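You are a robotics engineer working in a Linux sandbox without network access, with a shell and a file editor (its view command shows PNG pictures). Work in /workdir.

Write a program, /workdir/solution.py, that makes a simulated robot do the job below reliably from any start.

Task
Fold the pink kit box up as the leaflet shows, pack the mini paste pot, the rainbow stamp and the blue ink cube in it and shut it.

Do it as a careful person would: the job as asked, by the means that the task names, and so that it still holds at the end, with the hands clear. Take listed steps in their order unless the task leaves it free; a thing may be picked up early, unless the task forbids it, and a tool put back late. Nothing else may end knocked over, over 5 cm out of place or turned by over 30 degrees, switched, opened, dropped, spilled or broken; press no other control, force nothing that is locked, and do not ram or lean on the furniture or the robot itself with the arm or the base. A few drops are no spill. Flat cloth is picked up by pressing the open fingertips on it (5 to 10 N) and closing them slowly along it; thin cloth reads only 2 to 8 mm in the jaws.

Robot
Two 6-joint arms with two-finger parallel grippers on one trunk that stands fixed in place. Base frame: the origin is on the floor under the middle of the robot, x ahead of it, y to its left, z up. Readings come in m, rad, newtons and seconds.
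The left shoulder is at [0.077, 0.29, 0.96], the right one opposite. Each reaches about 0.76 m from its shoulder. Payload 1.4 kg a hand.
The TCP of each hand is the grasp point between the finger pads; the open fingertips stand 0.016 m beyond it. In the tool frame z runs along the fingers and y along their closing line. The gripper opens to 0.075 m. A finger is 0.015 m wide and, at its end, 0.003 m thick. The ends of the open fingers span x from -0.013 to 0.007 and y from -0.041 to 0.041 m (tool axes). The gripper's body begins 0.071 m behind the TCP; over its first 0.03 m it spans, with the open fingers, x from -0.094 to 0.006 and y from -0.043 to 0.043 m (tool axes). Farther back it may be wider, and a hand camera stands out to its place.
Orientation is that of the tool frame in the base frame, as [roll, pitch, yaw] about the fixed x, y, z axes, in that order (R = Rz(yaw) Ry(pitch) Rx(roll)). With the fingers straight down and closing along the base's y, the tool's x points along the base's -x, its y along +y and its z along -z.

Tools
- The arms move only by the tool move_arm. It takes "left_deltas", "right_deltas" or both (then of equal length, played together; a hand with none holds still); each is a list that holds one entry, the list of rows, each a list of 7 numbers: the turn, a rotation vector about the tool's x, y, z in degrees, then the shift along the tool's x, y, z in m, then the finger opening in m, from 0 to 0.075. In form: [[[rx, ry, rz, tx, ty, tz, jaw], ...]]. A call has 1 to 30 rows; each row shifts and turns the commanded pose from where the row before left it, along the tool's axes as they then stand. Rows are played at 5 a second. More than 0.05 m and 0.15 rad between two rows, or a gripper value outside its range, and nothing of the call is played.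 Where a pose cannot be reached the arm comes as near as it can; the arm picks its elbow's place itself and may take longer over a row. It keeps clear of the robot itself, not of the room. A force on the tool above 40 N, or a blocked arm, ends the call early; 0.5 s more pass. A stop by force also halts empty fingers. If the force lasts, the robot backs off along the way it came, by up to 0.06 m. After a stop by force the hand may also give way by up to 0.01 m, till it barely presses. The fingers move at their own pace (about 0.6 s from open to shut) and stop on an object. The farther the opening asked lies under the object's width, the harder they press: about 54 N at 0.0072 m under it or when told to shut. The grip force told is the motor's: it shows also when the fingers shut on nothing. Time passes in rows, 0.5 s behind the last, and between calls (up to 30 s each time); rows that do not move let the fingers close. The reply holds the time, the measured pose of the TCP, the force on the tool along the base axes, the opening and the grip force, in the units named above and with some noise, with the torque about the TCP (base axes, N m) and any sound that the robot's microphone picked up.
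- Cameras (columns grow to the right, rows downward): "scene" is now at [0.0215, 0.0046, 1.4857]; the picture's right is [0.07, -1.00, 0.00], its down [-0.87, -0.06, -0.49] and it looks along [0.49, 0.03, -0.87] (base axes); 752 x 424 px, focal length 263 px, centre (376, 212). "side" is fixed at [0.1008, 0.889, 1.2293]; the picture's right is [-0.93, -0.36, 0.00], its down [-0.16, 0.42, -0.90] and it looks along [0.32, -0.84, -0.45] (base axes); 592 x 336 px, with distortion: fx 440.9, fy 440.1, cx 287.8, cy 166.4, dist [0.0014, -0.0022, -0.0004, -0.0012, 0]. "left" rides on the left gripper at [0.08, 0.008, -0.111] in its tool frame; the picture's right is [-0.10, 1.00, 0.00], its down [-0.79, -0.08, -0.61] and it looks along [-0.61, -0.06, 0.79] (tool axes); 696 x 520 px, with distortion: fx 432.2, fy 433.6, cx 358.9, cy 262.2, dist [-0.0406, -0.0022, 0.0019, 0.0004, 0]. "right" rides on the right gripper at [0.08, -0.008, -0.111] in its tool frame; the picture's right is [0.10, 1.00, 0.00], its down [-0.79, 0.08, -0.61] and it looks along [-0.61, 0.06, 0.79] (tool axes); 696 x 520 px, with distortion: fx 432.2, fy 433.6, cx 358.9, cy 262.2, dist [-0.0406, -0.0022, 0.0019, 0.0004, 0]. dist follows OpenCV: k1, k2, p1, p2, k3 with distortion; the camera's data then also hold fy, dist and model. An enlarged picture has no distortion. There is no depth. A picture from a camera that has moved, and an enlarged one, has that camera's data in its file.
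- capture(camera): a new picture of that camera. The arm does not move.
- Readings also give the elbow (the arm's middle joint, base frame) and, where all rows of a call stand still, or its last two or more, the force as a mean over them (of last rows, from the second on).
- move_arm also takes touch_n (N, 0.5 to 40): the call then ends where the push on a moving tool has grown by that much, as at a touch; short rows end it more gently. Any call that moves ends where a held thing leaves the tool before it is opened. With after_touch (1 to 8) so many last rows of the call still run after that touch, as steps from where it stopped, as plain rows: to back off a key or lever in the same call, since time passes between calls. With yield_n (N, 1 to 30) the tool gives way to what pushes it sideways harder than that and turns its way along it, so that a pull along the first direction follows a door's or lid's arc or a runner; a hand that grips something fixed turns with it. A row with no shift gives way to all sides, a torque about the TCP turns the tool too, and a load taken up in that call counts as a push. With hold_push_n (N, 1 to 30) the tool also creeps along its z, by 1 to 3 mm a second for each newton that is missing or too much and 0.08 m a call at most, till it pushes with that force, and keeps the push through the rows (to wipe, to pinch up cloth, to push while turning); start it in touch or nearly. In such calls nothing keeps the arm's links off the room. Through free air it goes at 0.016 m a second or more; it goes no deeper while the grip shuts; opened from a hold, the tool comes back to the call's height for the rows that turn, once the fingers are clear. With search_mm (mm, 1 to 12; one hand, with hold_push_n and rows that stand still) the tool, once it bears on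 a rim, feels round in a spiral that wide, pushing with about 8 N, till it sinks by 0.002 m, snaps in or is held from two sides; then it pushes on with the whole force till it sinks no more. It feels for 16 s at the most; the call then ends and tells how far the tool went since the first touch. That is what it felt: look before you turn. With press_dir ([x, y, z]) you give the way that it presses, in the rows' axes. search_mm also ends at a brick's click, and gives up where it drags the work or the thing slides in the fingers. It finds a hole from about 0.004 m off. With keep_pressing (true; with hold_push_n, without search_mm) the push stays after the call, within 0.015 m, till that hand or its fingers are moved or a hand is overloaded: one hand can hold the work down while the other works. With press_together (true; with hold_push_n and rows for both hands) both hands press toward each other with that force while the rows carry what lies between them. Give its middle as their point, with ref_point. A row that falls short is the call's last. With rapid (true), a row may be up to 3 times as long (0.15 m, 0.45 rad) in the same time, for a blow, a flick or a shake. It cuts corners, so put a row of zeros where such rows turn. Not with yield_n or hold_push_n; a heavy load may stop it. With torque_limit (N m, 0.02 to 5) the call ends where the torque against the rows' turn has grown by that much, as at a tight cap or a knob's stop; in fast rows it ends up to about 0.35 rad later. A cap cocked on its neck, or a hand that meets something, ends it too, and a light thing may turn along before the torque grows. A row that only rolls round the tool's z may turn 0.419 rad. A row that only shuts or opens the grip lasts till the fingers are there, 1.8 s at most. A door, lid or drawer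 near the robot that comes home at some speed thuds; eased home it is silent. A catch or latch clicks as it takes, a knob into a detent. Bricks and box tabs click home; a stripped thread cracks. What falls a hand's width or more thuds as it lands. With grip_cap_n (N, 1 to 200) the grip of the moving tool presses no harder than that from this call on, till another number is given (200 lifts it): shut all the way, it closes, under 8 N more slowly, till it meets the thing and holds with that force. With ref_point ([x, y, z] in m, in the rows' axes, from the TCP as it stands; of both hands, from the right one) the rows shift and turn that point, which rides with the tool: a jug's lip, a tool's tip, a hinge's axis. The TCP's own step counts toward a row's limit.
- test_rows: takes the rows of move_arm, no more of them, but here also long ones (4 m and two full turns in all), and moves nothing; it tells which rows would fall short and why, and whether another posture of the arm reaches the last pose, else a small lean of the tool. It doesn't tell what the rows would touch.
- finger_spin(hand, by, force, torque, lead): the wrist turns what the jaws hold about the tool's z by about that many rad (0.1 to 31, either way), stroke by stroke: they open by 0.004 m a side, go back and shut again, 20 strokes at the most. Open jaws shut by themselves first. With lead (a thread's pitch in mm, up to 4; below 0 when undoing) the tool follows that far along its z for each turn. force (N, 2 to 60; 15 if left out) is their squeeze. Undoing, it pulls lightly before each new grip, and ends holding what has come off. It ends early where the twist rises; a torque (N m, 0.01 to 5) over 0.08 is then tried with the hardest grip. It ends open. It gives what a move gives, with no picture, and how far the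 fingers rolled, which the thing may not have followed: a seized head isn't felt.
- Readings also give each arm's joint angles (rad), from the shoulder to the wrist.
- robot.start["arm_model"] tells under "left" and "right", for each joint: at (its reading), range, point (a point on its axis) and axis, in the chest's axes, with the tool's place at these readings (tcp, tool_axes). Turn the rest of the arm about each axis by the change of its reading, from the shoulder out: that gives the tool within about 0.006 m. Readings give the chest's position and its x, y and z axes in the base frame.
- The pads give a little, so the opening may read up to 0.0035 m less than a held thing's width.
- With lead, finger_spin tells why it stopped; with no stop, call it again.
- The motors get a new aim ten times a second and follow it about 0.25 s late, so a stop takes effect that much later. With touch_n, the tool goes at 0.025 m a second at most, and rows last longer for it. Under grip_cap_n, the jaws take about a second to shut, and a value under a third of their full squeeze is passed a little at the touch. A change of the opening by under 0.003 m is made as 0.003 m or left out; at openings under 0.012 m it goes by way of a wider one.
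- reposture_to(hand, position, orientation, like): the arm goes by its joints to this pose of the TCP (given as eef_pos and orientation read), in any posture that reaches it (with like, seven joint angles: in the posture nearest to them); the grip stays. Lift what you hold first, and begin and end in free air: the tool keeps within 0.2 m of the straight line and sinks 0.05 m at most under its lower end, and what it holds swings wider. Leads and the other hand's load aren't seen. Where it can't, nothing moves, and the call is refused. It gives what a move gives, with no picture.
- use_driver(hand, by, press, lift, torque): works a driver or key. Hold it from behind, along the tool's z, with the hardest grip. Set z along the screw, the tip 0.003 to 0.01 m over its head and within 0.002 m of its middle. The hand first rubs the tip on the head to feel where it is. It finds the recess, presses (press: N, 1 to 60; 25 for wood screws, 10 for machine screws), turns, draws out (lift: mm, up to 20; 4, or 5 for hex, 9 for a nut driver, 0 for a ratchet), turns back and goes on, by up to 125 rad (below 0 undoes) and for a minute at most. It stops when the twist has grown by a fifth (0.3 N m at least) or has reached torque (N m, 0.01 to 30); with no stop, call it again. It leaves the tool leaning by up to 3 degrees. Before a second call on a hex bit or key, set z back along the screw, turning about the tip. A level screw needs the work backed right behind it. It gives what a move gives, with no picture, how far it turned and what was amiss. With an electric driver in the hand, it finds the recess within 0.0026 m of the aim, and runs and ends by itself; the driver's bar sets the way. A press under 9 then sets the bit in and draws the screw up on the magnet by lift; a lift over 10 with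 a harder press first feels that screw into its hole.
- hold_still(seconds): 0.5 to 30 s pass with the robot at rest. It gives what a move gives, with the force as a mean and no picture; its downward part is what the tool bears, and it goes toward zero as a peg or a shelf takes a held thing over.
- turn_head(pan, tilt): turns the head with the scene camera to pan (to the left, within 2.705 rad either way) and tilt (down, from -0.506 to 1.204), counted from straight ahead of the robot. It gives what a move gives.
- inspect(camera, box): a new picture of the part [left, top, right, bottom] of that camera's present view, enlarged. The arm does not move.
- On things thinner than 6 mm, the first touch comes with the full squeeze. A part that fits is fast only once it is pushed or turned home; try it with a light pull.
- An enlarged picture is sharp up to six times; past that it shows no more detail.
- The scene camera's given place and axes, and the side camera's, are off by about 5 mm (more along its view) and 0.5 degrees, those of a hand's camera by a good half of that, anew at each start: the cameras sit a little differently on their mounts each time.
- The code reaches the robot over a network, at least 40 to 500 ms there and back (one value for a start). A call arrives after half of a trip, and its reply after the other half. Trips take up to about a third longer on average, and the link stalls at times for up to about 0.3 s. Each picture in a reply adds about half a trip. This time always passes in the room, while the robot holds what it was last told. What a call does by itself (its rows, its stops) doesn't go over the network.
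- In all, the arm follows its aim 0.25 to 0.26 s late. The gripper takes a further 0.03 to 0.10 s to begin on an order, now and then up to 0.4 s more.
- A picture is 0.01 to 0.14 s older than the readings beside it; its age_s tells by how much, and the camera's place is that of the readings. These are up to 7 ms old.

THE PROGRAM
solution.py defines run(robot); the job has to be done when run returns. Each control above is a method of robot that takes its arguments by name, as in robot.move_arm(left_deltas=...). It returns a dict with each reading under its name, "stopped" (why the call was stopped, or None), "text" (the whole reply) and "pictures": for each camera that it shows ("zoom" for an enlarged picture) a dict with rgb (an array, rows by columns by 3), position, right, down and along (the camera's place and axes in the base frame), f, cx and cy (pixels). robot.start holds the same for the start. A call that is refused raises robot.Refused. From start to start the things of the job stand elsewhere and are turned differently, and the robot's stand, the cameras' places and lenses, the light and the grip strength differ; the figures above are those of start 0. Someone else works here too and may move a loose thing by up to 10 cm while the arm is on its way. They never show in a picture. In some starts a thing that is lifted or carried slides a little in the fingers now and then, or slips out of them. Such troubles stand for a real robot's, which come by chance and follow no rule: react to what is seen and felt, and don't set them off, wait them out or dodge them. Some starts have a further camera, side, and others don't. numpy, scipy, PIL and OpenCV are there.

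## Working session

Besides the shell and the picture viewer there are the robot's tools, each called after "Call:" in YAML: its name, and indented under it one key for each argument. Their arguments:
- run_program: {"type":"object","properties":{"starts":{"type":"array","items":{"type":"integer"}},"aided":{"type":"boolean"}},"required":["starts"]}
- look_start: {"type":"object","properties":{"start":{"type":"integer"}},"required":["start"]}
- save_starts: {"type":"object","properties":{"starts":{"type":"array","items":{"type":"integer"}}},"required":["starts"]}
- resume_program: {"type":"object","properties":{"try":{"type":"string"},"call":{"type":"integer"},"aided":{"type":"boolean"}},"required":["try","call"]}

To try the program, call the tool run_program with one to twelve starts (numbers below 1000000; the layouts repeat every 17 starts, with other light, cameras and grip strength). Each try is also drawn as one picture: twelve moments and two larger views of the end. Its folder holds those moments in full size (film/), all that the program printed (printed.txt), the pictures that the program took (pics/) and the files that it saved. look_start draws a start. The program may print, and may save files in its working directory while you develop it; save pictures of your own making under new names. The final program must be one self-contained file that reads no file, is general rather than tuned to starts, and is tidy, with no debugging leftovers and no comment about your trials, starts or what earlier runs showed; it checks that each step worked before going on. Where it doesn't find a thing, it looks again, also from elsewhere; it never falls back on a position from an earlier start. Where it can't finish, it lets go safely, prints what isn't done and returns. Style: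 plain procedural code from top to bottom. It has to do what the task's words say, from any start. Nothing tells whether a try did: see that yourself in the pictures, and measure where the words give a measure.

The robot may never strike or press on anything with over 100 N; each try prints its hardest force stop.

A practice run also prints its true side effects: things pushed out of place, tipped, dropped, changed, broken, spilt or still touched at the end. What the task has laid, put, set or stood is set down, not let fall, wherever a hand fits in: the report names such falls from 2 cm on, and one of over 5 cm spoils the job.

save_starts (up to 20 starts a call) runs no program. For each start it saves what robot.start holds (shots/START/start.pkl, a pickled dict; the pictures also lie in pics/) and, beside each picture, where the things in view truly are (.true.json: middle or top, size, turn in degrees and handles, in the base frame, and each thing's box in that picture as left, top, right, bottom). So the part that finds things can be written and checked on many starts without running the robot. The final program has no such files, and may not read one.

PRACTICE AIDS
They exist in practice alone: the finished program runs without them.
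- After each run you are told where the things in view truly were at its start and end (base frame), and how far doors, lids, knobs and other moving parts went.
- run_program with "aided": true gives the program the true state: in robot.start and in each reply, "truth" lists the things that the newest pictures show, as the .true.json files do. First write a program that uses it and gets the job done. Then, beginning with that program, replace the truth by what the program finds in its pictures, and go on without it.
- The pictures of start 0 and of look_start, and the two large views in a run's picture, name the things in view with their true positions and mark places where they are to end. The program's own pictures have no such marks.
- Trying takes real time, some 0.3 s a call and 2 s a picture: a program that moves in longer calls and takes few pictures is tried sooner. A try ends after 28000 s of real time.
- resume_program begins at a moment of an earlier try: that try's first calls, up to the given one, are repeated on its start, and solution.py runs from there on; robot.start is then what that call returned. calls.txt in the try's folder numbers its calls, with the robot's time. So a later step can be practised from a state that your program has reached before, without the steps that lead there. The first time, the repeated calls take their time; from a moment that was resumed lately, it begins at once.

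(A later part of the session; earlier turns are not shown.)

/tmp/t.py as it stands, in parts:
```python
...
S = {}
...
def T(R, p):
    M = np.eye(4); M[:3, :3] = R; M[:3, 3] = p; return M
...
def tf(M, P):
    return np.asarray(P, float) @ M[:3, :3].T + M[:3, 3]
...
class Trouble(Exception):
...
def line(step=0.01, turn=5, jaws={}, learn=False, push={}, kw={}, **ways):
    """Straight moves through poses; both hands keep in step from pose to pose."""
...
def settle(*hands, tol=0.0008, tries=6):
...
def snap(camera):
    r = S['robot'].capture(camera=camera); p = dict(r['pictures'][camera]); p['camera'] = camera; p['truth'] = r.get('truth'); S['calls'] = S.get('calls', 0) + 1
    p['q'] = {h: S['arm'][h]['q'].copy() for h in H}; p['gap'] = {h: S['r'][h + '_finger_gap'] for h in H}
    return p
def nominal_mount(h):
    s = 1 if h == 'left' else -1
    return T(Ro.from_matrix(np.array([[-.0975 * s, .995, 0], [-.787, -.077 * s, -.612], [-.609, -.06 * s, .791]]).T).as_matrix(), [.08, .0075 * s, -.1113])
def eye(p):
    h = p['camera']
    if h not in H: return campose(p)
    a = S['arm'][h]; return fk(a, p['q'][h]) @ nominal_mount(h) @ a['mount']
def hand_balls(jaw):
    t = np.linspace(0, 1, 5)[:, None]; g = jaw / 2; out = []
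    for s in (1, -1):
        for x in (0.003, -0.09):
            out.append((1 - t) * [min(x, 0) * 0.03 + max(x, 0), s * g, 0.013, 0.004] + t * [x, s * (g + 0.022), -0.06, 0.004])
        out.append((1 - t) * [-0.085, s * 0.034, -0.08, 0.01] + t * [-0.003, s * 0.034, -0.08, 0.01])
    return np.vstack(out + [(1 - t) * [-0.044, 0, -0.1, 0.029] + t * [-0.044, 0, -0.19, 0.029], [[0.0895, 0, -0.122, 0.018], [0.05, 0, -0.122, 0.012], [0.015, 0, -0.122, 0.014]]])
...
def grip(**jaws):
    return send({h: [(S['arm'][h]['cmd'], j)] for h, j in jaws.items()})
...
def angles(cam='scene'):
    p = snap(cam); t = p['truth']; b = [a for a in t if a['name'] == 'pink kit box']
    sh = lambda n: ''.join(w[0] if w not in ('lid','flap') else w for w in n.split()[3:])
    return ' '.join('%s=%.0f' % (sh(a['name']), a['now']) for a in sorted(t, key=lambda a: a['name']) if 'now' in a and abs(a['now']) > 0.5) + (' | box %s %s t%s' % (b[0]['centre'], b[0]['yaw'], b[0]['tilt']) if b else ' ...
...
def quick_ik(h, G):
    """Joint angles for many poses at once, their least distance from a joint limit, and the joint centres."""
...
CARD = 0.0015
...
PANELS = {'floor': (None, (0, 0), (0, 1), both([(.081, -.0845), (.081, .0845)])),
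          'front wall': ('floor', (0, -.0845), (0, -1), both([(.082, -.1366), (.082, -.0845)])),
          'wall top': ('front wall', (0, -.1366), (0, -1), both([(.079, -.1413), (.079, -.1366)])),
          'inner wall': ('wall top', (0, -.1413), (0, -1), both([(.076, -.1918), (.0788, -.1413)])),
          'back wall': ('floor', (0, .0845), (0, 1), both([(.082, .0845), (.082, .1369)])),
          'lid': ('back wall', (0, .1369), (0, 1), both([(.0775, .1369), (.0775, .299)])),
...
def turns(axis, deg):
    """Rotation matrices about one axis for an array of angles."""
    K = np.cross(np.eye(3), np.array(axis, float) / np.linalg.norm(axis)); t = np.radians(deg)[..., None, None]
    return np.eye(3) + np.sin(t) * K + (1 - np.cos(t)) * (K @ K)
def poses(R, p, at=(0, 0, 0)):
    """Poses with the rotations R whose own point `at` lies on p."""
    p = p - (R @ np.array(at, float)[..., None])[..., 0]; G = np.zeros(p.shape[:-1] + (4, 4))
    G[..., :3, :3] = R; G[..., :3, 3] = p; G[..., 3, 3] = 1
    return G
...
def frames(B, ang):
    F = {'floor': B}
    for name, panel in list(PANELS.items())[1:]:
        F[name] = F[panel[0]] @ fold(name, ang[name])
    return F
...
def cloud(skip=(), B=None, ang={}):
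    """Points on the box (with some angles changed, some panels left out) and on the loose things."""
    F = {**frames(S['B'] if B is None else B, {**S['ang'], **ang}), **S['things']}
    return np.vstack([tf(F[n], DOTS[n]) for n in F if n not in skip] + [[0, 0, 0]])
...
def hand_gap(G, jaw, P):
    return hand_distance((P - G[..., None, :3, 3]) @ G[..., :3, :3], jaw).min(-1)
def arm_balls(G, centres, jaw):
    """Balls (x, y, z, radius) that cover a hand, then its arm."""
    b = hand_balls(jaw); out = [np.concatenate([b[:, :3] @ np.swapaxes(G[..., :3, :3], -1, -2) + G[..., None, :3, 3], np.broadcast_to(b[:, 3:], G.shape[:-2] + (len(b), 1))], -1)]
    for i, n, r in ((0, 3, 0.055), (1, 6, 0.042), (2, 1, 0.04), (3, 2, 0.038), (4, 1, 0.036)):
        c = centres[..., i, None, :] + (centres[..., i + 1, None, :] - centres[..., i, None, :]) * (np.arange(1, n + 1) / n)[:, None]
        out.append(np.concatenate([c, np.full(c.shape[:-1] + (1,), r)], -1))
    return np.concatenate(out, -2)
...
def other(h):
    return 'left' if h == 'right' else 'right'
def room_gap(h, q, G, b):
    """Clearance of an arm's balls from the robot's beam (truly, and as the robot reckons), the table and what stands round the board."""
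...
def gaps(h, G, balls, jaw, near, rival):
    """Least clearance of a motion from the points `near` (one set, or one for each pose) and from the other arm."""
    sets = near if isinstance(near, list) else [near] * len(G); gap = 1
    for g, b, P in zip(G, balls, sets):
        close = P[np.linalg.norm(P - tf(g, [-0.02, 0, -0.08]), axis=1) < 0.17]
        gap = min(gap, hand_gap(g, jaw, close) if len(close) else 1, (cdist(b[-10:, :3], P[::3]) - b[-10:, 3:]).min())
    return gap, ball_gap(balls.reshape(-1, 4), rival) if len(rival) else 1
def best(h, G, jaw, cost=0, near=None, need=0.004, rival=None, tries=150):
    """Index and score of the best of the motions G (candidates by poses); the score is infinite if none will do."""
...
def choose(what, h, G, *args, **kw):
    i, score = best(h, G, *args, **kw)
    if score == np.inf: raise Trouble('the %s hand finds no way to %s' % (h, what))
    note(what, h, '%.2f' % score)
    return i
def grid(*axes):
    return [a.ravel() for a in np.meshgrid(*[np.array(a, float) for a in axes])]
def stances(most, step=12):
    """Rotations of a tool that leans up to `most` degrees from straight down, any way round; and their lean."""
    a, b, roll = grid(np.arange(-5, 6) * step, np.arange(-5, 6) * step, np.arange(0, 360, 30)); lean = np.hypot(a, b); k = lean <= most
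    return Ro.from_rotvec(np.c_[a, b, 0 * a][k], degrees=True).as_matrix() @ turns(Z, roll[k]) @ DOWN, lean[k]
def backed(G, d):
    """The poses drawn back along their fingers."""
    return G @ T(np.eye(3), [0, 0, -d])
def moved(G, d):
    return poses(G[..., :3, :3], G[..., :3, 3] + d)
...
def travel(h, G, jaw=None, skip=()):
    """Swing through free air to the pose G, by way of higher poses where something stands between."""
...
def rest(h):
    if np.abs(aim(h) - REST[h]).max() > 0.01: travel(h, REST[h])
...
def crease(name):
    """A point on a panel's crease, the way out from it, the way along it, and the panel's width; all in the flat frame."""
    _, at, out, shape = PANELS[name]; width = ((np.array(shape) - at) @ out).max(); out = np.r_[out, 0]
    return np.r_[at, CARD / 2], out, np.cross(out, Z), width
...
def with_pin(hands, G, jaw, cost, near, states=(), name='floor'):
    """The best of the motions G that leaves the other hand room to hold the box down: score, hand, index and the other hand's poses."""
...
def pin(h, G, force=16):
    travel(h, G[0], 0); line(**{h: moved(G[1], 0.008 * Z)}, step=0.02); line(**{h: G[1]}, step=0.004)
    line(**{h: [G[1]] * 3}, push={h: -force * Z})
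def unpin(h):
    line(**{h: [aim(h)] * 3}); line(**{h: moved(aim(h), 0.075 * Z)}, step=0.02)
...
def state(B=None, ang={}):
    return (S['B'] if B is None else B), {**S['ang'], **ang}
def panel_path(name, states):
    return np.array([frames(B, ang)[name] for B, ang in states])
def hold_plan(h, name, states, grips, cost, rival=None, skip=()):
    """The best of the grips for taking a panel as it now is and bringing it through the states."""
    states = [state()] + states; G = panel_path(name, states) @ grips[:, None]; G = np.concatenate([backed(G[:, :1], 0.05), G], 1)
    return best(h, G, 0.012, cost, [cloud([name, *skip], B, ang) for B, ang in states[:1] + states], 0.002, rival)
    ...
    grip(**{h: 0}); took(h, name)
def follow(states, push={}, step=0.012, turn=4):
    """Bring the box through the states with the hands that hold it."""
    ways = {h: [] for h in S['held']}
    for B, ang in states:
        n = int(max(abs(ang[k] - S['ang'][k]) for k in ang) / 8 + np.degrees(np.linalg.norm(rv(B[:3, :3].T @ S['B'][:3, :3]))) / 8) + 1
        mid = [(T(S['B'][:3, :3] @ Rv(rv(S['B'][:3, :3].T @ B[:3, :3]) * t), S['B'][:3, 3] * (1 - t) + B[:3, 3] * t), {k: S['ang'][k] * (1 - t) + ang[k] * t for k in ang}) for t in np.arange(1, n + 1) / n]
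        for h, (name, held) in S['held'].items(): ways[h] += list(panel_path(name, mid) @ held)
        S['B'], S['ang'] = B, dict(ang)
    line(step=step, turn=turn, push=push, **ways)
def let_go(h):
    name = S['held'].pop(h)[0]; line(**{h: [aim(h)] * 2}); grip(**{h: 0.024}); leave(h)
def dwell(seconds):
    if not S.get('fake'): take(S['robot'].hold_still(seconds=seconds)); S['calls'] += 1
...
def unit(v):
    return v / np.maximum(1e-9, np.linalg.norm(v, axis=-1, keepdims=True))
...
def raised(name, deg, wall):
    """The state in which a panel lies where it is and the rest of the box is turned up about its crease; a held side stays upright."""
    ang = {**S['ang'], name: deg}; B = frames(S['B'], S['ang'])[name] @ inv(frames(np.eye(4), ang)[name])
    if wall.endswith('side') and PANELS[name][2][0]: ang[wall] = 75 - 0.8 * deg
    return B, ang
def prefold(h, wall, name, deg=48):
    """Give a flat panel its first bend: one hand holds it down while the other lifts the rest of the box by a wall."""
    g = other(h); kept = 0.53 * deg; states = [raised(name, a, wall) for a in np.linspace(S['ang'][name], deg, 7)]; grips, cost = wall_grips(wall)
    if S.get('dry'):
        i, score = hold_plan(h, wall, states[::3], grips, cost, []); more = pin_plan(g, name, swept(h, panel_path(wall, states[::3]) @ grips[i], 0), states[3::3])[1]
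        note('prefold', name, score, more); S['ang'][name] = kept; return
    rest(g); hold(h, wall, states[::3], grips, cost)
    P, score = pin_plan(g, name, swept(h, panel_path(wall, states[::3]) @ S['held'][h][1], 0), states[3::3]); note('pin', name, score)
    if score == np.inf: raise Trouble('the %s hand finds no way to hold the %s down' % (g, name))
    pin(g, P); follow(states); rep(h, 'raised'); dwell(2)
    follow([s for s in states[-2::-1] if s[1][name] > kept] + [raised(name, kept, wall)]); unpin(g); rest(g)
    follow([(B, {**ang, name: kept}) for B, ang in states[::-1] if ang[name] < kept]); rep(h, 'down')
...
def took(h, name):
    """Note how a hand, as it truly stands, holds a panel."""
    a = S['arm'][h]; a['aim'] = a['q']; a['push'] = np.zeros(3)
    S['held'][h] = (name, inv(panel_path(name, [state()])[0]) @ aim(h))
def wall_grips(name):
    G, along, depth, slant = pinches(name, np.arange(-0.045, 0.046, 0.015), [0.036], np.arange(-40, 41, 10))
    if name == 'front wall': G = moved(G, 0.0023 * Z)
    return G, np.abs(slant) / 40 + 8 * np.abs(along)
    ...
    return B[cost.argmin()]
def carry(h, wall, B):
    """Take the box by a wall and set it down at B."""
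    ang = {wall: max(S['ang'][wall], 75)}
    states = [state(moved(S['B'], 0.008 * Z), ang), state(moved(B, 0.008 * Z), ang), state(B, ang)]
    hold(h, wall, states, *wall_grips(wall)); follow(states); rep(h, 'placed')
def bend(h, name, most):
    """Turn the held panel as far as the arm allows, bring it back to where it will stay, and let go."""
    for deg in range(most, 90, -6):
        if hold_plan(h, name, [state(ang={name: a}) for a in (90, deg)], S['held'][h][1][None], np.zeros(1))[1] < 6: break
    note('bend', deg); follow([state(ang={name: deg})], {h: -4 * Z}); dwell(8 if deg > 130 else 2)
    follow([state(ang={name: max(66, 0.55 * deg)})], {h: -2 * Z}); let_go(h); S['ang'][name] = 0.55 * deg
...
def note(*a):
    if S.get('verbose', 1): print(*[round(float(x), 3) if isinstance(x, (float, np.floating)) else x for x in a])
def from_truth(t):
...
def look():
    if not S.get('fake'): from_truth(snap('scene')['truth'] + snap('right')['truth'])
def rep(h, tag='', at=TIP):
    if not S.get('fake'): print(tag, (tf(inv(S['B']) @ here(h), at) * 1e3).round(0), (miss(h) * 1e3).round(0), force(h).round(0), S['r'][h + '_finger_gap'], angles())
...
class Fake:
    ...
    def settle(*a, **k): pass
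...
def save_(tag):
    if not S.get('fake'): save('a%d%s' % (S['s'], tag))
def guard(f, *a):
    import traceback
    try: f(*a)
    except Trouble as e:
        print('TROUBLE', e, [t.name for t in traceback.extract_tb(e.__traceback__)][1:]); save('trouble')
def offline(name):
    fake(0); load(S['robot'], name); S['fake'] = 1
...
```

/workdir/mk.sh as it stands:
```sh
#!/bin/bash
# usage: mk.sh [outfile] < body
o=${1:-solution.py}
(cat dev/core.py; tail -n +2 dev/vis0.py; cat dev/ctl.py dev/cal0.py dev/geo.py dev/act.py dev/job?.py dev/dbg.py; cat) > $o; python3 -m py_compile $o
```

Call:
resume_program:
  try: "028_start5"
  call: 37
  aided: true

```text
start 5: the program ran to its end; ended at 536 s after 227 calls; force stops 0; side effects: none; picture: runs/036_start5/film.png
truly, at the start (base frame, m): pink kit box middle [0.432, 0.108, 0.739], turned 0.0 degrees; mini paste pot middle [0.266, -0.178, 0.749], turned -130.0 degrees; pink kit box inside top [0.432, 0.11, 0.74], turned 0.0 degrees; rainbow stamp middle [0.534, -0.234, 0.749], turned 17.0 degrees; blue ink cube middle [0.327, -0.089, 0.748], turned 0.0 degrees; pink kit box left side middle [0.325, 0.108, 0.739], turned to -0.0 degrees (shut 90.0, open 0.0); pink kit box left back ear middle [0.324, 0.218, 0.739], turned to 0.0 degrees (shut 90.0, open 0.0); pink kit box left front ear middle [0.325, -0.004, 0.739], turned to -0.0 degrees (shut 90.0, open 0.0); black project board middle [0.437, 0.12, 0.734], turned -90.0 degrees; pink kit box back wall middle [0.431, 0.219, 0.739], turned to -0.0 degrees (shut 90.0, open 0.0); pink kit box front wall middle [0.432, -0.002, 0.739], turned to -0.0 degrees (shut 90.0, open 0.0); pink kit box inner wall middle [0.432, -0.059, 0.739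], turned to -0.0 degrees (shut 90.0, open 0.0); pink kit box left lid wing middle [0.332, 0.329, 0.739], turned to 0.0 degrees (shut 90.0, open 0.0); pink kit box wall top middle [0.432, -0.031, 0.739], turned to -0.0 degrees (shut 90.0, open 0.0); pink kit box right side middle [0.539, 0.109, 0.739], turned to -0.0 degrees (shut 90.0, open 0.0); pink kit box lid middle [0.431, 0.326, 0.739], turned to 0.0 degrees (shut 90.0, open 0.0)
truly, at the end (base frame, m): pink kit box middle [0.391, 0.059, 0.739], turned 0.0 degrees; mini paste pot middle [0.266, -0.178, 0.749], turned -130.0 degrees; pink kit box inside top [0.391, 0.06, 0.74], turned 0.0 degrees; rainbow stamp middle [0.534, -0.234, 0.749], turned 17.0 degrees; blue ink cube middle [0.315, -0.257, 0.748], turned 29.0 degrees; pink kit box lid flap middle [0.389, 0.379, 0.739], turned to 0.0 degrees (shut 90.0, open 0.0); pink kit box left lid wing middle [0.292, 0.279, 0.739], turned to -0.0 degrees (shut 90.0, open 0.0); pink kit box lid middle [0.39, 0.276, 0.739], turned to -0.8 degrees (shut 90.0, open 0.0); pink kit box inner wall middle [0.393, -0.108, 0.739], turned to -0.0 degrees (shut 90.0, open 0.0); pink kit box left front ear middle [0.331, -0.029, 0.772], turned to 79.4 degrees (shut 90.0, open 0.0); pink kit box wall top middle [0.393, -0.08, 0.739], turned to -0.0 degrees (shut 90.0, open 0.0); pink kit box left back ear middle [0.328, 0.146, 0.771], turned to 78.6 degrees (shut 90.0, open 0.0); pink kit box right lid wing middle [0.488, 0.281, 0.74], turned to 1.4 degrees (shut 90.0, open 0.0); red ribbon reel middle [0.55, -0.37, 0.739], turned -90.0 degrees; pink kit box front wall middle [0.392, -0.052, 0.739], turned to 0.1 degrees (shut 90.0, open 0.0); pink kit box back wall middle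 [0.391, 0.169, 0.739], turned to 0.6 degrees (shut 90.0, open 0.0)
truly, parts that move: pink kit box left side turns from 90 (shut) to 0 (open) degrees: -0 at the start, -0 to 139.9 on the way, 73.2 at the end; pink kit box left back ear turns from 90 (shut) to 0 (open) degrees: 0 at the start, -4.6 to 145.3 on the way, 78.6 at the end; pink kit box left front ear turns from 90 (shut) to 0 (open) degrees: -0 at the start, -4.6 to 140.4 on the way, 79.4 at the end; pink kit box back wall turns from 90 (shut) to 0 (open) degrees: -0 at the start, -0 to 16.3 on the way, 0.6 at the end; pink kit box front wall turns from 90 (shut) to 0 (open) degrees: -0 at the start, -0 to 0.6 on the way, 0.1 at the end; pink kit box inner wall turns from 90 (shut) to 0 (open) degrees: -0 at the start, -0 to -0 on the way, -0 at the end; pink kit box left lid wing turns from 90 (shut) to 0 (open) degrees: 0 at the start, 0 to 0 on the way, -0 at the end; pink kit box wall top turns from 90 (shut) to 0 (open) degrees: -0 at the start, -0 to -0 on the way, -0 at the end
1.  2. -3.] [-3. -0. -2.] 0.0 bw=1 ls=65 rbe=-2 rfe=-2 rs=139 | box [0.391, 0.059, 0.739] 1.0 t0
borne [57. 40. 25.] [ 2.  2. -3.] [-1.  0.  0.] 0.0 bw=1 ls=65 rbe=-2 rfe=-2 rs=138 | box [0.391, 0.059, 0.739] 1.0 t0
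swept [-139.  403.  247.] [0. 0. 1.] [-0.  0. -0.] 0.0 bw=1 lid=-1 rlidw=1 | box [0.391, 0.059, 0.739] 1.0 t0
sweep left side left 2.025
end [-55.  59.  28.] [-0.  0. -0.] [ 2. -0. -3.] 0.0 bw=1 lbe=-3 lfe=-3 ls=139 rbe=-1 rfe=-1 rs=81 | box [0.391, 0.059, 0.739] 1.0 t0
borne [-55.  59.  28.] [-0.  0. -0.] [ 2. -0. -3.] 0.0 bw=1 lbe=-3 lfe=-4 ls=139 rbe=-1 rfe=-1 rs=81 | box [0.391, 0.059, 0.739] 1.0 t0
swept [-138.  404.  244.] [ 1.  1. -2.] [ 0. -0.  1.] 0.0 bw=1 lbe=-1 lfe=-1 lid=-1 rlidw=1 | box [0.391, 0.059, 0.739] 0.0 t0
saved a5sides at call 179
sweep left front ear right 3.038
end [-58. -52.  36.] [-3.  1. -0.] [ 0.  1. -1.] 0.0 bw=1 lbe=-1 lfe=140 ls=74 rbe=-1 rfe=-1 rs=81 | box [0.391, 0.059, 0.739] 0.0 t0
borne [-53. -52.  37.] [2. 2. 1.] [-0. -1.  1.] 0.0 bw=1 lbe=-1 lfe=137 ls=74 rbe=-1 rfe=-1 rs=81 | box [0.391, 0.059, 0.739] 0.0 t0
swept [-145. -389.  247.] [ 1. -1.  1.] [-0.  0. -1.] 0.0 bw=1 lbe=-1 lfe=79 lid=-1 rlidw=1 | box [0.391, 0.059, 0.739] 0.0 t0
sweep right front ear right 2.941
end [ 59. -54.  38.] [3. 1. 2.] [ 1.  1. -1.] 0.0 bw=1 lbe=-1 lfe=79 ls=74 rbe=-1 rfe=142 rs=82 | box [0.391, 0.059, 0.739] 0.0 t0
borne [ 57. -54.  38.] [1. 0. 2.] [-0.  0. -1.] 0.0 bw=1 lbe=-1 lfe=79 ls=74 rbe=-1 rfe=138 rs=82 | box [0.391, 0.059, 0.739] 0.0 t0
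swept [-145. -389.  247.] [-1. -1.  1.] [ 0.  0. -1.] 0.0 bw=1 lbe=-1 lfe=79 lid=-1 rlidw=1 | box [0.391, 0.059, 0.739] 0.0 t0
sweep left back ear left 2.581
end [-64.  55.  35.] [-7. -0. -1.] [ 0. -1. -1.] 0.0 bw=1 lbe=145 lfe=79 ls=75 rbe=-1 rfe=79 rs=78 | box [0.391, 0.059, 0.739] 0.0 t0
borne [-58.  56.  35.] [-1.  1. -1.] [-2.  1.  3.] 0.0 bw=1 lbe=137 lfe=79 ls=74 rbe=-1 rfe=79 rs=78 | box [0.391, 0.059, 0.739] 0.0 t0
swept [-140.  403.  246.] [-1.  0.  0.] [ 0. -0.  0.] 0.0 bw=1 lbe=79 lfe=79 lid=-1 rlidw=1 | box [0.391, 0.059, 0.739] 0.0 t0
sweep right back ear left 4.13
end [63. 53. 38.] [ 6. -4.  3.] [ 0. -0. -0.] 0.0 bw=1 lbe=79 lfe=79 ls=73 rbe=143 rfe=79 rs=78 | box [0.391, 0.059, 0.739] 0.0 t0
borne [56. 54. 37.] [-2. -2.  2.] [0. 1. 0.] 0.0 bw=1 lbe=79 lfe=79 ls=73 rbe=134 rfe=79 rs=78 | box [0.391, 0.059, 0.739] 0.0 t0
swept [-140.  401.  245.] [-1. -1. -1.] [ 0.  0. -0.] 0.0 bw=1 lbe=79 lfe=79 lid=-1 rlidw=1 | box [0.391, 0.059, 0.739] 0.0 t0
saved a5ears at call 264
```

```bash
cd /workdir && head -32 runs/036_start5/printed.txt | cut -c1-170; ls state
```

```text
place 0.39 0.06 0.0
move blue ink cube right 0.0 0.0 [ 0.32 -0.26]
move blue ink cube right 0.0 0.0 [ 0.32 -0.26]
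grip [ -97. -275.    5.] [ 0. -0. -0.] [1. 0. 6.] 0.0348  | box [0.432, 0.108, 0.739] 0.0 t0
down [-119. -366.    5.] [-1. -2.  2.] [ 0.  0. -2.] 0.0348  | box [0.432, 0.108, 0.739] 0.0 t0
lift inf
lift 1.769
slide left 0.038 0.04 24.0 0.012
lift 1.949
up [-76. -62.  52.] [ 2. -2.  1.] [2. 0. 2.] 0.04 ls=72 | box [0.397, 0.113, 0.739] -1.0 t0
deep [-73. -61.  27.] [-2. -0. -5.] [ 2. -0.  0.] 0.0397 ls=65 | box [0.397, 0.113, 0.739] -1.0 t0
shut [-87. -62.  21.] [0. 0. 0.] [ 1. -0.  0.] 0.0012 ls=69 | box [0.397, 0.112, 0.739] 0.0 t0
placed [-86. -62.  22.] [-1. -1. -0.] [ 0. -0. -0.] 0.0012 ls=74 rs=1 | box [0.39, 0.059, 0.739] 1.0 t0
pin right side 0.931
raised [-98. -61.   5.] [-8.  0. -6.] [ 1. -0.  2.] 0.0012 bw=16 ls=42 rbe=1 rlidw=6 rs=44 | box [0.413, 0.06, 0.796] 1.0 t44
down [-84. -62.  22.] [ 1. -1.  0.] [-0.  0.  0.] 0.0012 bw=1 fw=1 ls=74 rbe=1 rs=22 | box [0.392, 0.059, 0.739] 1.0 t0
bend 120
draw back right 0.00
saved a5pre at call 135
sweep right side left 2.451
end [55. 40. 25.] [ 1.  2. -3.] [-3. -0. -2.] 0.0 bw=1 ls=65 rbe=-2 rfe=-2 rs=139 | box [0.391, 0.059, 0.739] 1.0 t0
borne [57. 40. 25.] [ 2.  2. -3.] [-1.  0.  0.] 0.0 bw=1 ls=65 rbe=-2 rfe=-2 rs=138 | box [0.391, 0.059, 0.739] 1.0 t0
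swept [-139.  403.  247.] [0. 0. 1.] [-0.  0. -0.] 0.0 bw=1 lid=-1 rlidw=1 | box [0.391, 0.059, 0.739] 1.0 t0
sweep left side left 2.025
end [-55.  59.  28.] [-0.  0. -0.] [ 2. -0. -3.] 0.0 bw=1 lbe=-3 lfe=-3 ls=139 rbe=-1 rfe=-1 rs=81 | box [0.391, 0.059, 0.739] 1.0 t0
borne [-55.  59.  28.] [-0.  0. -0.] [ 2. -0. -3.] 0.0 bw=1 lbe=-3 lfe=-4 ls=139 rbe=-1 rfe=-1 rs=81 | box [0.391, 0.059, 0.739] 1.0 t0
swept [-138.  404.  244.] [ 1.  1. -2.] [ 0. -0.  1.] 0.0 bw=1 lbe=-1 lfe=-1 lid=-1 rlidw=1 | box [0.391, 0.059, 0.739] 0.0 t0
saved a5sides at call 179
sweep left front ear right 3.038
end [-58. -52.  36.] [-3.  1. -0.] [ 0.  1. -1.] 0.0 bw=1 lbe=-1 lfe=140 ls=74 rbe=-1 rfe=-1 rs=81 | box [0.391, 0.059, 0.739] 0.0 t0
borne [-53. -52.  37.] [2. 2. 1.] [-0. -1.  1.] 0.0 bw=1 lbe=-1 lfe=137 ls=74 rbe=-1 rfe=-1 rs=81 | box [0.391, 0.059, 0.739] 0.0 t0
swept [-145. -389.  247.] [ 1. -1.  1.] [-0.  0. -1.] 0.0 bw=1 lbe=-1 lfe=79 lid=-1 rlidw=1 | box [0.391, 0.059, 0.739] 0.0 t0
a5cal.pkl
a5ears.pkl
a5free.pkl
a5pre.pkl
a5sides.pkl
a5up.pkl
coldata.pkl
s15cal.pkl
s15hold.pkl
s15slid.pkl
s15wedge.pkl
s5cal.pkl
s8b.pkl
s8cal.pkl
s8hold.pkl
trouble.pkl
```

View /workdir/runs/036_start5/film.png

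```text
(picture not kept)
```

```bash
cd /workdir
python3 - <<'E'
s=open('dev/ctl.py').read()
a=s.index('def hand_balls'); b=s.index('TIPS = ')
s=s[:a]+'''def row(a, b, n=5):
    return np.linspace(a, b, n)
HAND = np.vstack([part for s in (1, -1) for part in (row([0.003, 0, 0.013, 0.004], [0.003, s * 0.022, -0.06, 0.004]), row([-0.003, 0, 0.013, 0.004], [-0.09, s * 0.022, -0.06, 0.004]),
                                                    row([-0.085, s * 0.034, -0.08, 0.01], [-0.003, s * 0.034, -0.08, 0.01]))] +
                 [row([-0.044, 0, -0.1, 0.029], [-0.044, 0, -0.19, 0.029]), [[0.0895, 0, -0.122, 0.018], [0.05, 0, -0.122, 0.012], [0.015, 0, -0.122, 0.014]]])
SPREAD = np.outer(np.repeat([0.5, 0, -0.5, 0], [10, 5, 10, 13]), [0, 1, 0, 0])
def hand_balls(jaw):
    return HAND + SPREAD * np.asarray(jaw)[..., None, None]
'''+s[b:]
open('dev/ctl.py','w').write(s)
s=open('dev/geo.py').read()
s=s.replace("b = hand_balls(jaw); out = [np.concatenate([b[:, :3] @ np.swapaxes(G[..., :3, :3], -1, -2) + G[..., None, :3, 3], np.broadcast_to(b[:, 3:], G.shape[:-2] + (len(b), 1))], -1)]",
"b = hand_balls(jaw); out = [np.concatenate([b[..., :3] @ np.swapaxes(G[..., :3, :3], -1, -2) + G[..., None, :3, 3], np.broadcast_to(HAND[:, 3:], G.shape[:-2] + (len(HAND), 1))], -1)]")
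s=s.replace("    for g, b, P in zip(G, balls, sets):","    for g, b, P, jaw in zip(G, balls, sets, np.broadcast_to(jaw, len(G))):")
open('dev/geo.py','w').write(s)
E
cat > dev/job3.py <<'E'
# ---- the front wall -----------------------------------------------------------------------
def on_face(name, ang, r):
    """The point of a panel's outer face that lies r from the middle of its crease, in the box's frame."""
    at, out, _, _ = crease(name)
    return tf(frames(np.eye(4), ang)[name], at + r * out - CARD / 2 * Z)
def curl_plans(wall, panel, script):
    """Motions in which one fingertip rolls a panel over while the other keeps the wall below it up.
    Each step of the script: the angles, where the upper tip bears, and where the lower one does (or else the tool's lean)."""
    out = crease(wall)[1]; P = []; jaws = []
    for ang, r, low, lean in script:
        ang = {**S['ang'], **ang}; top = on_face(panel, ang, r)
        span = top - on_face(wall, ang, low) if low else -out * np.cos(np.radians(lean)) + Z * np.sin(np.radians(lean))
        y = unit(span); jaw = np.linalg.norm(span) if low else 0; x = np.cross(out, Z)
        P.append(T(np.array([x, y, np.cross(x, y)]).T, top - y * (jaw / 2 if low else 0.003))); jaws.append(jaw)
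    P = np.array(P); P = np.concatenate([moved(P[:1], out * 0.03 + 0.04 * Z), moved(P[:1], out * 0.03 - 0.003 * Z), P])
    along, slant, flip = grid([-0.02, 0, 0.02], np.arange(-30, 31, 10), [0, 180])
    G = moved(P @ poses(turns(Y, slant) @ turns(Z, flip), np.zeros((len(flip), 3)), [0.001, 0, 0.015])[:, None], along[:, None, None] * X)
    return S['B'] @ G, np.array([0, 0] + jaws), 15 * np.abs(along) + np.abs(slant) / 20
def roll_front():
    turn = lambda a, b: {'front wall': a, 'wall top': b / 2, 'inner wall': b / 2}; a, b = S['ang']['front wall'], S['ang']['wall top'] + S['ang']['inner wall']
    script = [(turn(a + (62 - a) * t, b + (50 - b) * t * t), 0.031, 0, 55) for t in np.linspace(0, 1, 5)]
    script += [(turn(a, b), r, low, 0) for a, b, r, low in ((68, 68, 0.029, 0.042), (78, 76, 0.029, 0.04), (87, 88, 0.03, 0.038), (88, 105, 0.03, 0.036), (88, 122, 0.031, 0.034),
                                                            (88, 138, 0.032, 0.033), (88, 154, 0.032, 0.032), (89, 168, 0.032, 0.032))]
    G, jaws, cost = curl_plans('front wall', 'inner wall', script); some = [0, 1, 2, 6, 7, 9, 12, 14]; chain = list(turn(0, 0)) + ['left front ear', 'right front ear']
    score, h, i, P = with_pin(['right'], G[:, some], jaws[some], cost, [cloud()] + [cloud(chain)] * 7, [state(ang=script[k][0]) for k in (7, 9)])
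    if score == np.inf: raise Trouble('the hands find no way to roll the front wall')
    note('roll', score, cost[i]); G = G[i]; inward = S['B'][:3, 1]; done = {**turn(90, 180), **{n: 90 for n in PANELS if 'side' in n or 'front ear' in n}}
    if S.get('dry'): S['ang'].update(done); return
    rest('left'); travel(h, G[0], 0); pin('left', P); line(right=G[1]); settle(h, tol=0.002)
    for k in range(2, len(G)):
        line(right=G[k], jaws={h: jaws[k]}, step=0.008, push={h: inward * np.interp(k, [2, 6, 9], [0, 1, 2])}); rep(h, str(k))
    grip(right=0); rep(h, 'shut'); note(S['r']['text'][-200:] if not S.get('fake') else '')
    S['ang'].update(done); took(h, 'front wall'); unpin('left'); rest('left')
E
cat > /tmp/b.py <<'E'
def go():
    prefold('left','right side','front wall'); let_go('left'); rest('left'); look(); save_('fpre'); roll_front(); let_go('right'); look(); rep('right','free'); rest('right'); look(); save_('front')
E
(cat /tmp/b.py; echo "import sys; sys.path.insert(0,'/workdir/dev'); offline('a5ears'); print(S['ang']); guard(go)") | ./mk.sh /tmp/t.py; python3 /tmp/t.py 2>&1 | tr '\n' ';'
```

```text
{'floor': 0.0, 'front wall': 0.1, 'wall top': -0.0, 'inner wall': -0.0, 'back wall': 0.6, 'lid': -0.8, 'flap': 0.0, 'left side': 80.03999999999999, 'left front ear': 79.4, 'left back ear': 78.6, 'left lid wing': -0.0, 'right side': 80.03999999999999, 'right front ear': 80.03999999999999, 'right back ear': 80.03999999999999, 'right lid wing': 1.4};TROUBLE the left hand finds no grip on the right side ['go', 'prefold', 'hold'];saved trouble at call 264;
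```

```bash
cd /workdir && python3 - <<'E'
s=open('dev/act.py').read()
a=s.index('def hold_plan'); b=s.index('def follow')
s=s[:a]+'''def hold_motions(name, states, grips):
    """Motions that take a panel as it now is and bring it through the states, and the points that they have to keep clear of."""
    states = [state()] + states; G = panel_path(name, states) @ grips[:, None]
    return np.concatenate([backed(G[:, :1], 0.05), G], 1), [cloud([name], *s) for s in states[:1] + states]
def can_follow(h, states):
    name, held = S['held'][h]; G, near = hold_motions(name, states, held[None])
    return best(h, G[:, 1:], 0.006, 0, near[1:], 0.001)[1] < 6
def grasp(h, name, G):
    travel(h, backed(G, 0.055), 0.026); line(**{h: backed(G, 0.035)}); settle(h, tol=0.0015); line(**{h: G}, step=0.007); settle(h, tol=0.0015)
    grip(**{h: 0}); took(h, name)
def hold(walls, states):
    """Have one of the walls in a grip that can bring the box through the states; a grip that will not do is changed."""
    for h in list(S['held']):
        if can_follow(h, states): return h
        let_go(h); rest(h); look()
    found = (np.inf,)
    for wall in walls:
        grips, cost = wall_grips(wall); G, near = hold_motions(wall, states, grips)
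        for h in H:
            i, score = best(h, G, 0.012, cost, near, 0.002, [])
            if score < found[0]: found = (score, h, wall, G[i, 1])
    if found[0] == np.inf: raise Trouble('no hand finds a grip on the ' + walls[0])
    note('hold', *found[:3]); rest(other(found[1])); grasp(*found[1:])
    return found[1]
'''+s[b:]
a=s.index('def prefold')
s=s[:a]+'''def prefold(name, walls, deg=46):
    """Give a flat panel its first bend: one hand holds it down while the other lifts the rest of the box by a wall."""
    def plan(hands, wall, grips, cost):
        states = [raised(name, a, wall) for a in np.linspace(S['ang'][name], deg, 7)]; G, near = hold_motions(wall, states[3::3], grips)
        score, h, i, P = with_pin(hands, G, 0.012, cost, near, states[3::3], name)
        return score, h, wall, G[i, 1], P, states
    plans = [plan([h], wall, held[None], np.zeros(1)) for h, (wall, held) in S['held'].items()]
    if not plans or plans[0][0] > 7:
        for h in list(S['held']): let_go(h); rest(h); look()
        plans = [plan(H, wall, *wall_grips(wall)) for wall in walls]
    score, h, wall, G, P, states = min(plans, key=lambda p: p[0]); g = other(h); kept = 0.52 * deg; note('prefold', name, h, wall, score)
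    if score == np.inf: raise Trouble('the hands find no way to lift the ' + name)
    if S.get('dry'): S['ang'][name] = kept; return
    rest(g)
    if h not in S['held']: grasp(h, wall, G)
    pin(g, P); follow(states); rep(h, 'raised'); dwell(2)
    follow([s for s in states[-2::-1] if s[1][name] > kept] + [raised(name, kept, wall)]); unpin(g); rest(g)
    follow([(B, {**ang, name: kept}) for B, ang in states[::-1] if ang[name] < kept]); rep(h, 'down')
    return h
'''
s=s.replace("    if wall.endswith('side') and PANELS[name][2][0]: ang[wall] = 75 - 0.8 * deg\n","    if wall.endswith('side') and name.endswith('side'): ang[wall] = 75 - 0.8 * deg\n")
open('dev/act.py','w').write(s)
s=open('dev/job1.py').read()
s=s.replace("def carry(h, wall, B):","def carry(walls, B):").replace("    ang = {wall: max(S['ang'][wall], 75)}\n","    ang = {wall: max(S['ang'][wall], 75) for wall, _ in S['held'].values()}\n")
s=s.replace("    hold(h, wall, states, *wall_grips(wall)); follow(states); rep(h, 'placed')","    h = hold(walls, states); follow(states); rep(h, 'placed')")
s=s.replace("hold_plan(h, name, [state(ang={name: a}) for a in (90, deg)], S['held'][h][1][None], np.zeros(1))[1] < 6","can_follow(h, [state(ang={name: a}) for a in (90, deg)])")
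s+='''def view(h, target, far=0.3):
    """Bring a hand's camera over a point, with open fingers."""
    R, lean = stances(49); C = nominal_mount(h); aim_ = unit(C[:3, :3] @ [0, -0.2, 1]); way = R @ aim_
    G = poses(R, target - far * way, C[:3, 3])[:, None]; cost = 6 * (1 + way[:, 2]) + 0.2 * np.abs(quick_ik(h, G)[0][:, 0] - S['arm'][h]['aim']).max(1)
    travel(h, G[choose('look', h, G, 0.075, cost, need=0.02), 0], 0.075)
'''
open('dev/job1.py','w').write(s)
s=open('dev/dbg.py').read()
s+='''def survey(h='left'):
    rest(other(h)); view(h, tf(S['B'], [0, 0.05, 0]))
    if not S.get('fake'): from_truth(snap('scene')['truth'] + snap(h)['truth']); print(angles(h))
'''
open('dev/dbg.py','w').write(s)
E
cat > /tmp/b.py <<'E'
def go():
    survey(); h=prefold('front wall',['left side','right side']); let_go(h); survey(); save_('fpre'); roll_front(); let_go('right'); rep('right','free'); survey(); save_('front')
E
(cat /tmp/b.py; echo "import sys; sys.path.insert(0,'/workdir/dev'); offline('a5ears'); S['ang'].update({'left side':73,'right side':78}); guard(go)") | ./mk.sh /tmp/t.py; python3 /tmp/t.py 2>&1 | tr '\n' ';'
```

```text
look left 0.36;prefold front wall left left side 3.255;draw back left 0.27;look left 0.28;TROUBLE the hands find no way to roll the front wall ['go', 'roll_front'];saved trouble at call 264;
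```

```bash
cd /workdir && cat >> dev/dbg.py <<'E'
def why(h, G, jaw, cost, near, n=4):
    q, room, c = quick_ik(h, G); print('reach', (room.min(1) > 0.07).sum(), 'of', len(G), 'per pose', (room > 0.07).sum(0)); cost = cost + 0 * room[:, 0]
    ok = np.flatnonzero(room.min(1) > 0.07)
    if not len(ok): i = room.min(1).argmax(); print(np.degrees(q[i]).round(), room[i]); return
    for i in ok[np.argsort(cost[ok])][:n]:
        b = arm_balls(G[i], c[i], jaw); sets = near if isinstance(near, list) else [near] * G.shape[1]
        print(i, 'room', room[i].min().round(2), 'fixed', (room_gap(h, q[i], G[i], b) * 1e3).round(), 'near', [round(1e3 * float(hand_gap(g, j, P))) for g, j, P in zip(G[i], np.broadcast_to(jaw, len(sets)), sets)])
def spy():
    global with_pin
    old = with_pin
    def with_pin(hands, G, jaw, cost, near, *a):
        r = old(hands, G, jaw, cost, near, *a)
        if r[0] == np.inf:
            for h in hands: why(h, G, jaw, cost, near)
        return r
E
echo "import sys; sys.path.insert(0,'/workdir/dev'); offline('trouble'); spy(); guard(roll_front)" | ./mk.sh /tmp/t.py; python3 /tmp/t.py
```

```text
reach 5 of 42 per pose [18 19 19 19 19 19 14  5]
8 room 0.09 fixed [55. 32. 39. 78. 43. 51. 50. 33.] near [28, 36, 40, 73, 37, 34, 29, 18]
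6 room 0.15 fixed [58. 35. 39. 58. 43. 51. 50. 33.] near [28, 25, 38, 73, 37, 34, 29, 18]
2 room 0.35 fixed [61. 30. 38. 60. 42. 50. 48. 32.] near [28, 24, 26, 72, 37, 33, 28, 17]
0 room 0.27 fixed [41. 35. 38. 40. 38. 39. 39. 32.] near [28, 17, 30, 72, 37, 33, 29, 18]
TROUBLE the hands find no way to roll the front wall ['roll_front']
saved trouble at call 264
```

```bash
cd /workdir && cat <<'E' | ./mk.sh /tmp/t.py; python3 /tmp/t.py
import sys; sys.path.insert(0,'/workdir/dev'); offline('trouble')
ob=best
def best(h,G,jaw,cost=0,near=None,need=0.004,rival=None,tries=150):
    r=ob(h,G,jaw,cost,near,need,rival,tries); print(h,len(G),r)
    if r[1]==np.inf and h=='right': print(cost[:9], np.abs(np.diff(quick_ik(h,G)[0],axis=1)).max((1,2))[:9], [gaps(h,G[i],arm_balls(G[i],quick_ik(h,G[i])[2],jaw),jaw,near,[]) for i in (0,2)])
    return r
guard(roll_front)
E
```

```text
right 42 (np.int64(2), np.float64(1.5215194962710326))
left 14700 (0, inf)
right 42 (np.int64(2), np.float64(1.5215194962710326))
right 42 (np.int64(2), np.float64(1.5215194962710326))
TROUBLE the hands find no way to roll the front wall ['roll_front']
saved trouble at call 264
```

```bash
cd /workdir && cat <<'E' | ./mk.sh /tmp/t.py; python3 /tmp/t.py
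import sys; sys.path.insert(0,'/workdir/dev'); offline('trouble')
ob=best
def best(h,G,jaw,cost=0,near=None,need=0.004,rival=None,tries=150):
    r=ob(h,G,jaw,cost,near,need,rival,tries)
    if r[1]==np.inf and h=='left':
        q,room,c=quick_ik(h,G); ok=np.flatnonzero(room.min(1)>.07); ok=ok[np.argsort(cost[ok])][:1500:150]
        for i in ok:
            b=arm_balls(G[i],c[i],jaw); d=cdist(b.reshape(-1,4)[:,:3],rival[:,:3])-b.reshape(-1,4)[:,3:]-rival[:,3]; u,v=np.unravel_index(d.argmin(),d.shape)
            print(cost[i].round(2),G[i,1,:3,3],G[i,1,:3,2],np.round(gaps(h,G[i],b,jaw,near,rival),3),divmod(u,b.shape[1]),divmod(v,b.shape[1]),rival[v])
    return r
guard(roll_front)
E
```

```text
1.96 [0.3904 0.1184 0.7501] [ 0.     -0.7431 -0.6691] [ 0.    -0.035] (np.int64(0), np.int64(35)) (np.int64(7), np.int64(47)) [0.3685 0.1459 0.9674 0.04  ]
2.64 [0.3879 0.1144 0.7533] [ 0.2019 -0.4037 -0.8923] [ 0.005 -0.036] (np.int64(0), np.int64(37)) (np.int64(7), np.int64(48)) [0.3638 0.1391 0.9313 0.038 ]
2.88 [0.3628 0.1118 0.7542] [ 0.2064 -0.2064 -0.9565] [ 0.    -0.047] (np.int64(1), np.int64(48)) (np.int64(7), np.int64(47)) [0.3685 0.1459 0.9674 0.04  ]
3.06 [0.3457 0.0909 0.7509] [-0.3802 -0.5703 -0.7282] [ 0.   -0.04] (np.int64(0), np.int64(35)) (np.int64(7), np.int64(46)) [0.3408 0.1058 0.9786 0.042 ]
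3.23 [0.4159 0.1153 0.7531] [ 0.     -0.5878 -0.809 ] [ 0.    -0.014] (np.int64(0), np.int64(29)) (np.int64(7), np.int64(49)) [0.359  0.1322 0.8951 0.038 ]
3.34 [0.4114 0.1137 0.7533] [ 0.3948 -0.3948 -0.8296] [ 0.003 -0.032] (np.int64(0), np.int64(50)) (np.int64(7), np.int64(47)) [0.3685 0.1459 0.9674 0.04  ]
3.44 [0.3462 0.113  0.7525] [-0.3948 -0.3948 -0.8296] [-0.001 -0.023] (np.int64(0), np.int64(37)) (np.int64(7), np.int64(48)) [0.3638 0.1391 0.9313 0.038 ]
3.52 [0.3899 0.1102 0.7549] [ 0.     -0.2079 -0.9781] [ 0.022 -0.053] (np.int64(1), np.int64(46)) (np.int64(7), np.int64(46)) [0.3408 0.1058 0.9786 0.042 ]
3.59 [0.3688 0.0617 0.7542] [-0.2064 -0.2064 -0.9565] [ 0.    -0.035] (np.int64(0), np.int64(36)) (np.int64(6), np.int64(49)) [0.3649 0.032  0.9659 0.038 ]
3.67 [0.443  0.1104 0.7547] [-0.2064 -0.2064 -0.9565] [ 0.013 -0.009] (np.int64(1), np.int64(27)) (np.int64(7), np.int64(10)) [0.4176 0.0839 0.8425 0.01  ]
TROUBLE the hands find no way to roll the front wall ['roll_front']
saved trouble at call 264
```

```bash
cd /workdir && python3 - <<'E'
s=open('dev/job3.py').read()
a=s.index("((68, 68"); b=s.index("    G, jaws, cost = curl_plans")
s=s[:a]+"""((68, 68, 0.029, 0.038), (78, 76, 0.029, 0.034), (87, 88, 0.03, 0.03), (88, 105, 0.03, 0.027), (88, 122, 0.031, 0.025),
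                                                            (88, 138, 0.032, 0.023), (88, 154, 0.032, 0.022), (89, 168, 0.032, 0.021))]
"""+s[b:]
s=s.replace("note('roll', score, cost[i]);","note('roll', score, cost[i], np.degrees(np.arccos(-G[i, :, 2, 2])).round(), (jaws * 1e3).round());")
open('dev/job3.py','w').write(s)
E
(cat /tmp/b.py; echo "import sys; sys.path.insert(0,'/workdir/dev'); offline('a5ears'); S['ang'].update({'left side':73,'right side':78}); spy(); guard(go)") | ./mk.sh /tmp/t.py; python3 /tmp/t.py 2>&1 | tr '\n' ';'
(cat /tmp/b.py; echo "def run(robot): load(robot,'a5ears'); guard(go)") | ./mk.sh
```

```text
look left 0.36;reach 0 of 126 per pose [47 55  6  0];[[  3.  57.  76.  57.  48.  93.]; [  7.  60.  80.  47.  48.  98.]; [ 16.  52.  71.  62.  70. 111.]; [ 27.  69.  26.  97.  89. 125.]] [ 0.4398  0.3432  0.1286 -0.1596];reach 2 of 126 per pose [ 9  8 35 78];92 room 0.07 fixed [70. 37. 41. -8.] near [32, 20, 20, 8];110 room 0.08 fixed [ 74.  37.  35. -18.] near [20, 20, 20, 14];prefold front wall left left side 3.255;draw back left 0.27;look left 0.28;roll 1.268 0.0 [55. 55. 55. 55. 55. 55. 55. 67. 55. 42. 34. 25. 17. 10.  3.] [ 0.  0.  0.  0.  0.  0.  0. 42. 43. 44. 40. 34. 28. 20. 13.];;draw back right 0.00;look left 0.36;
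```

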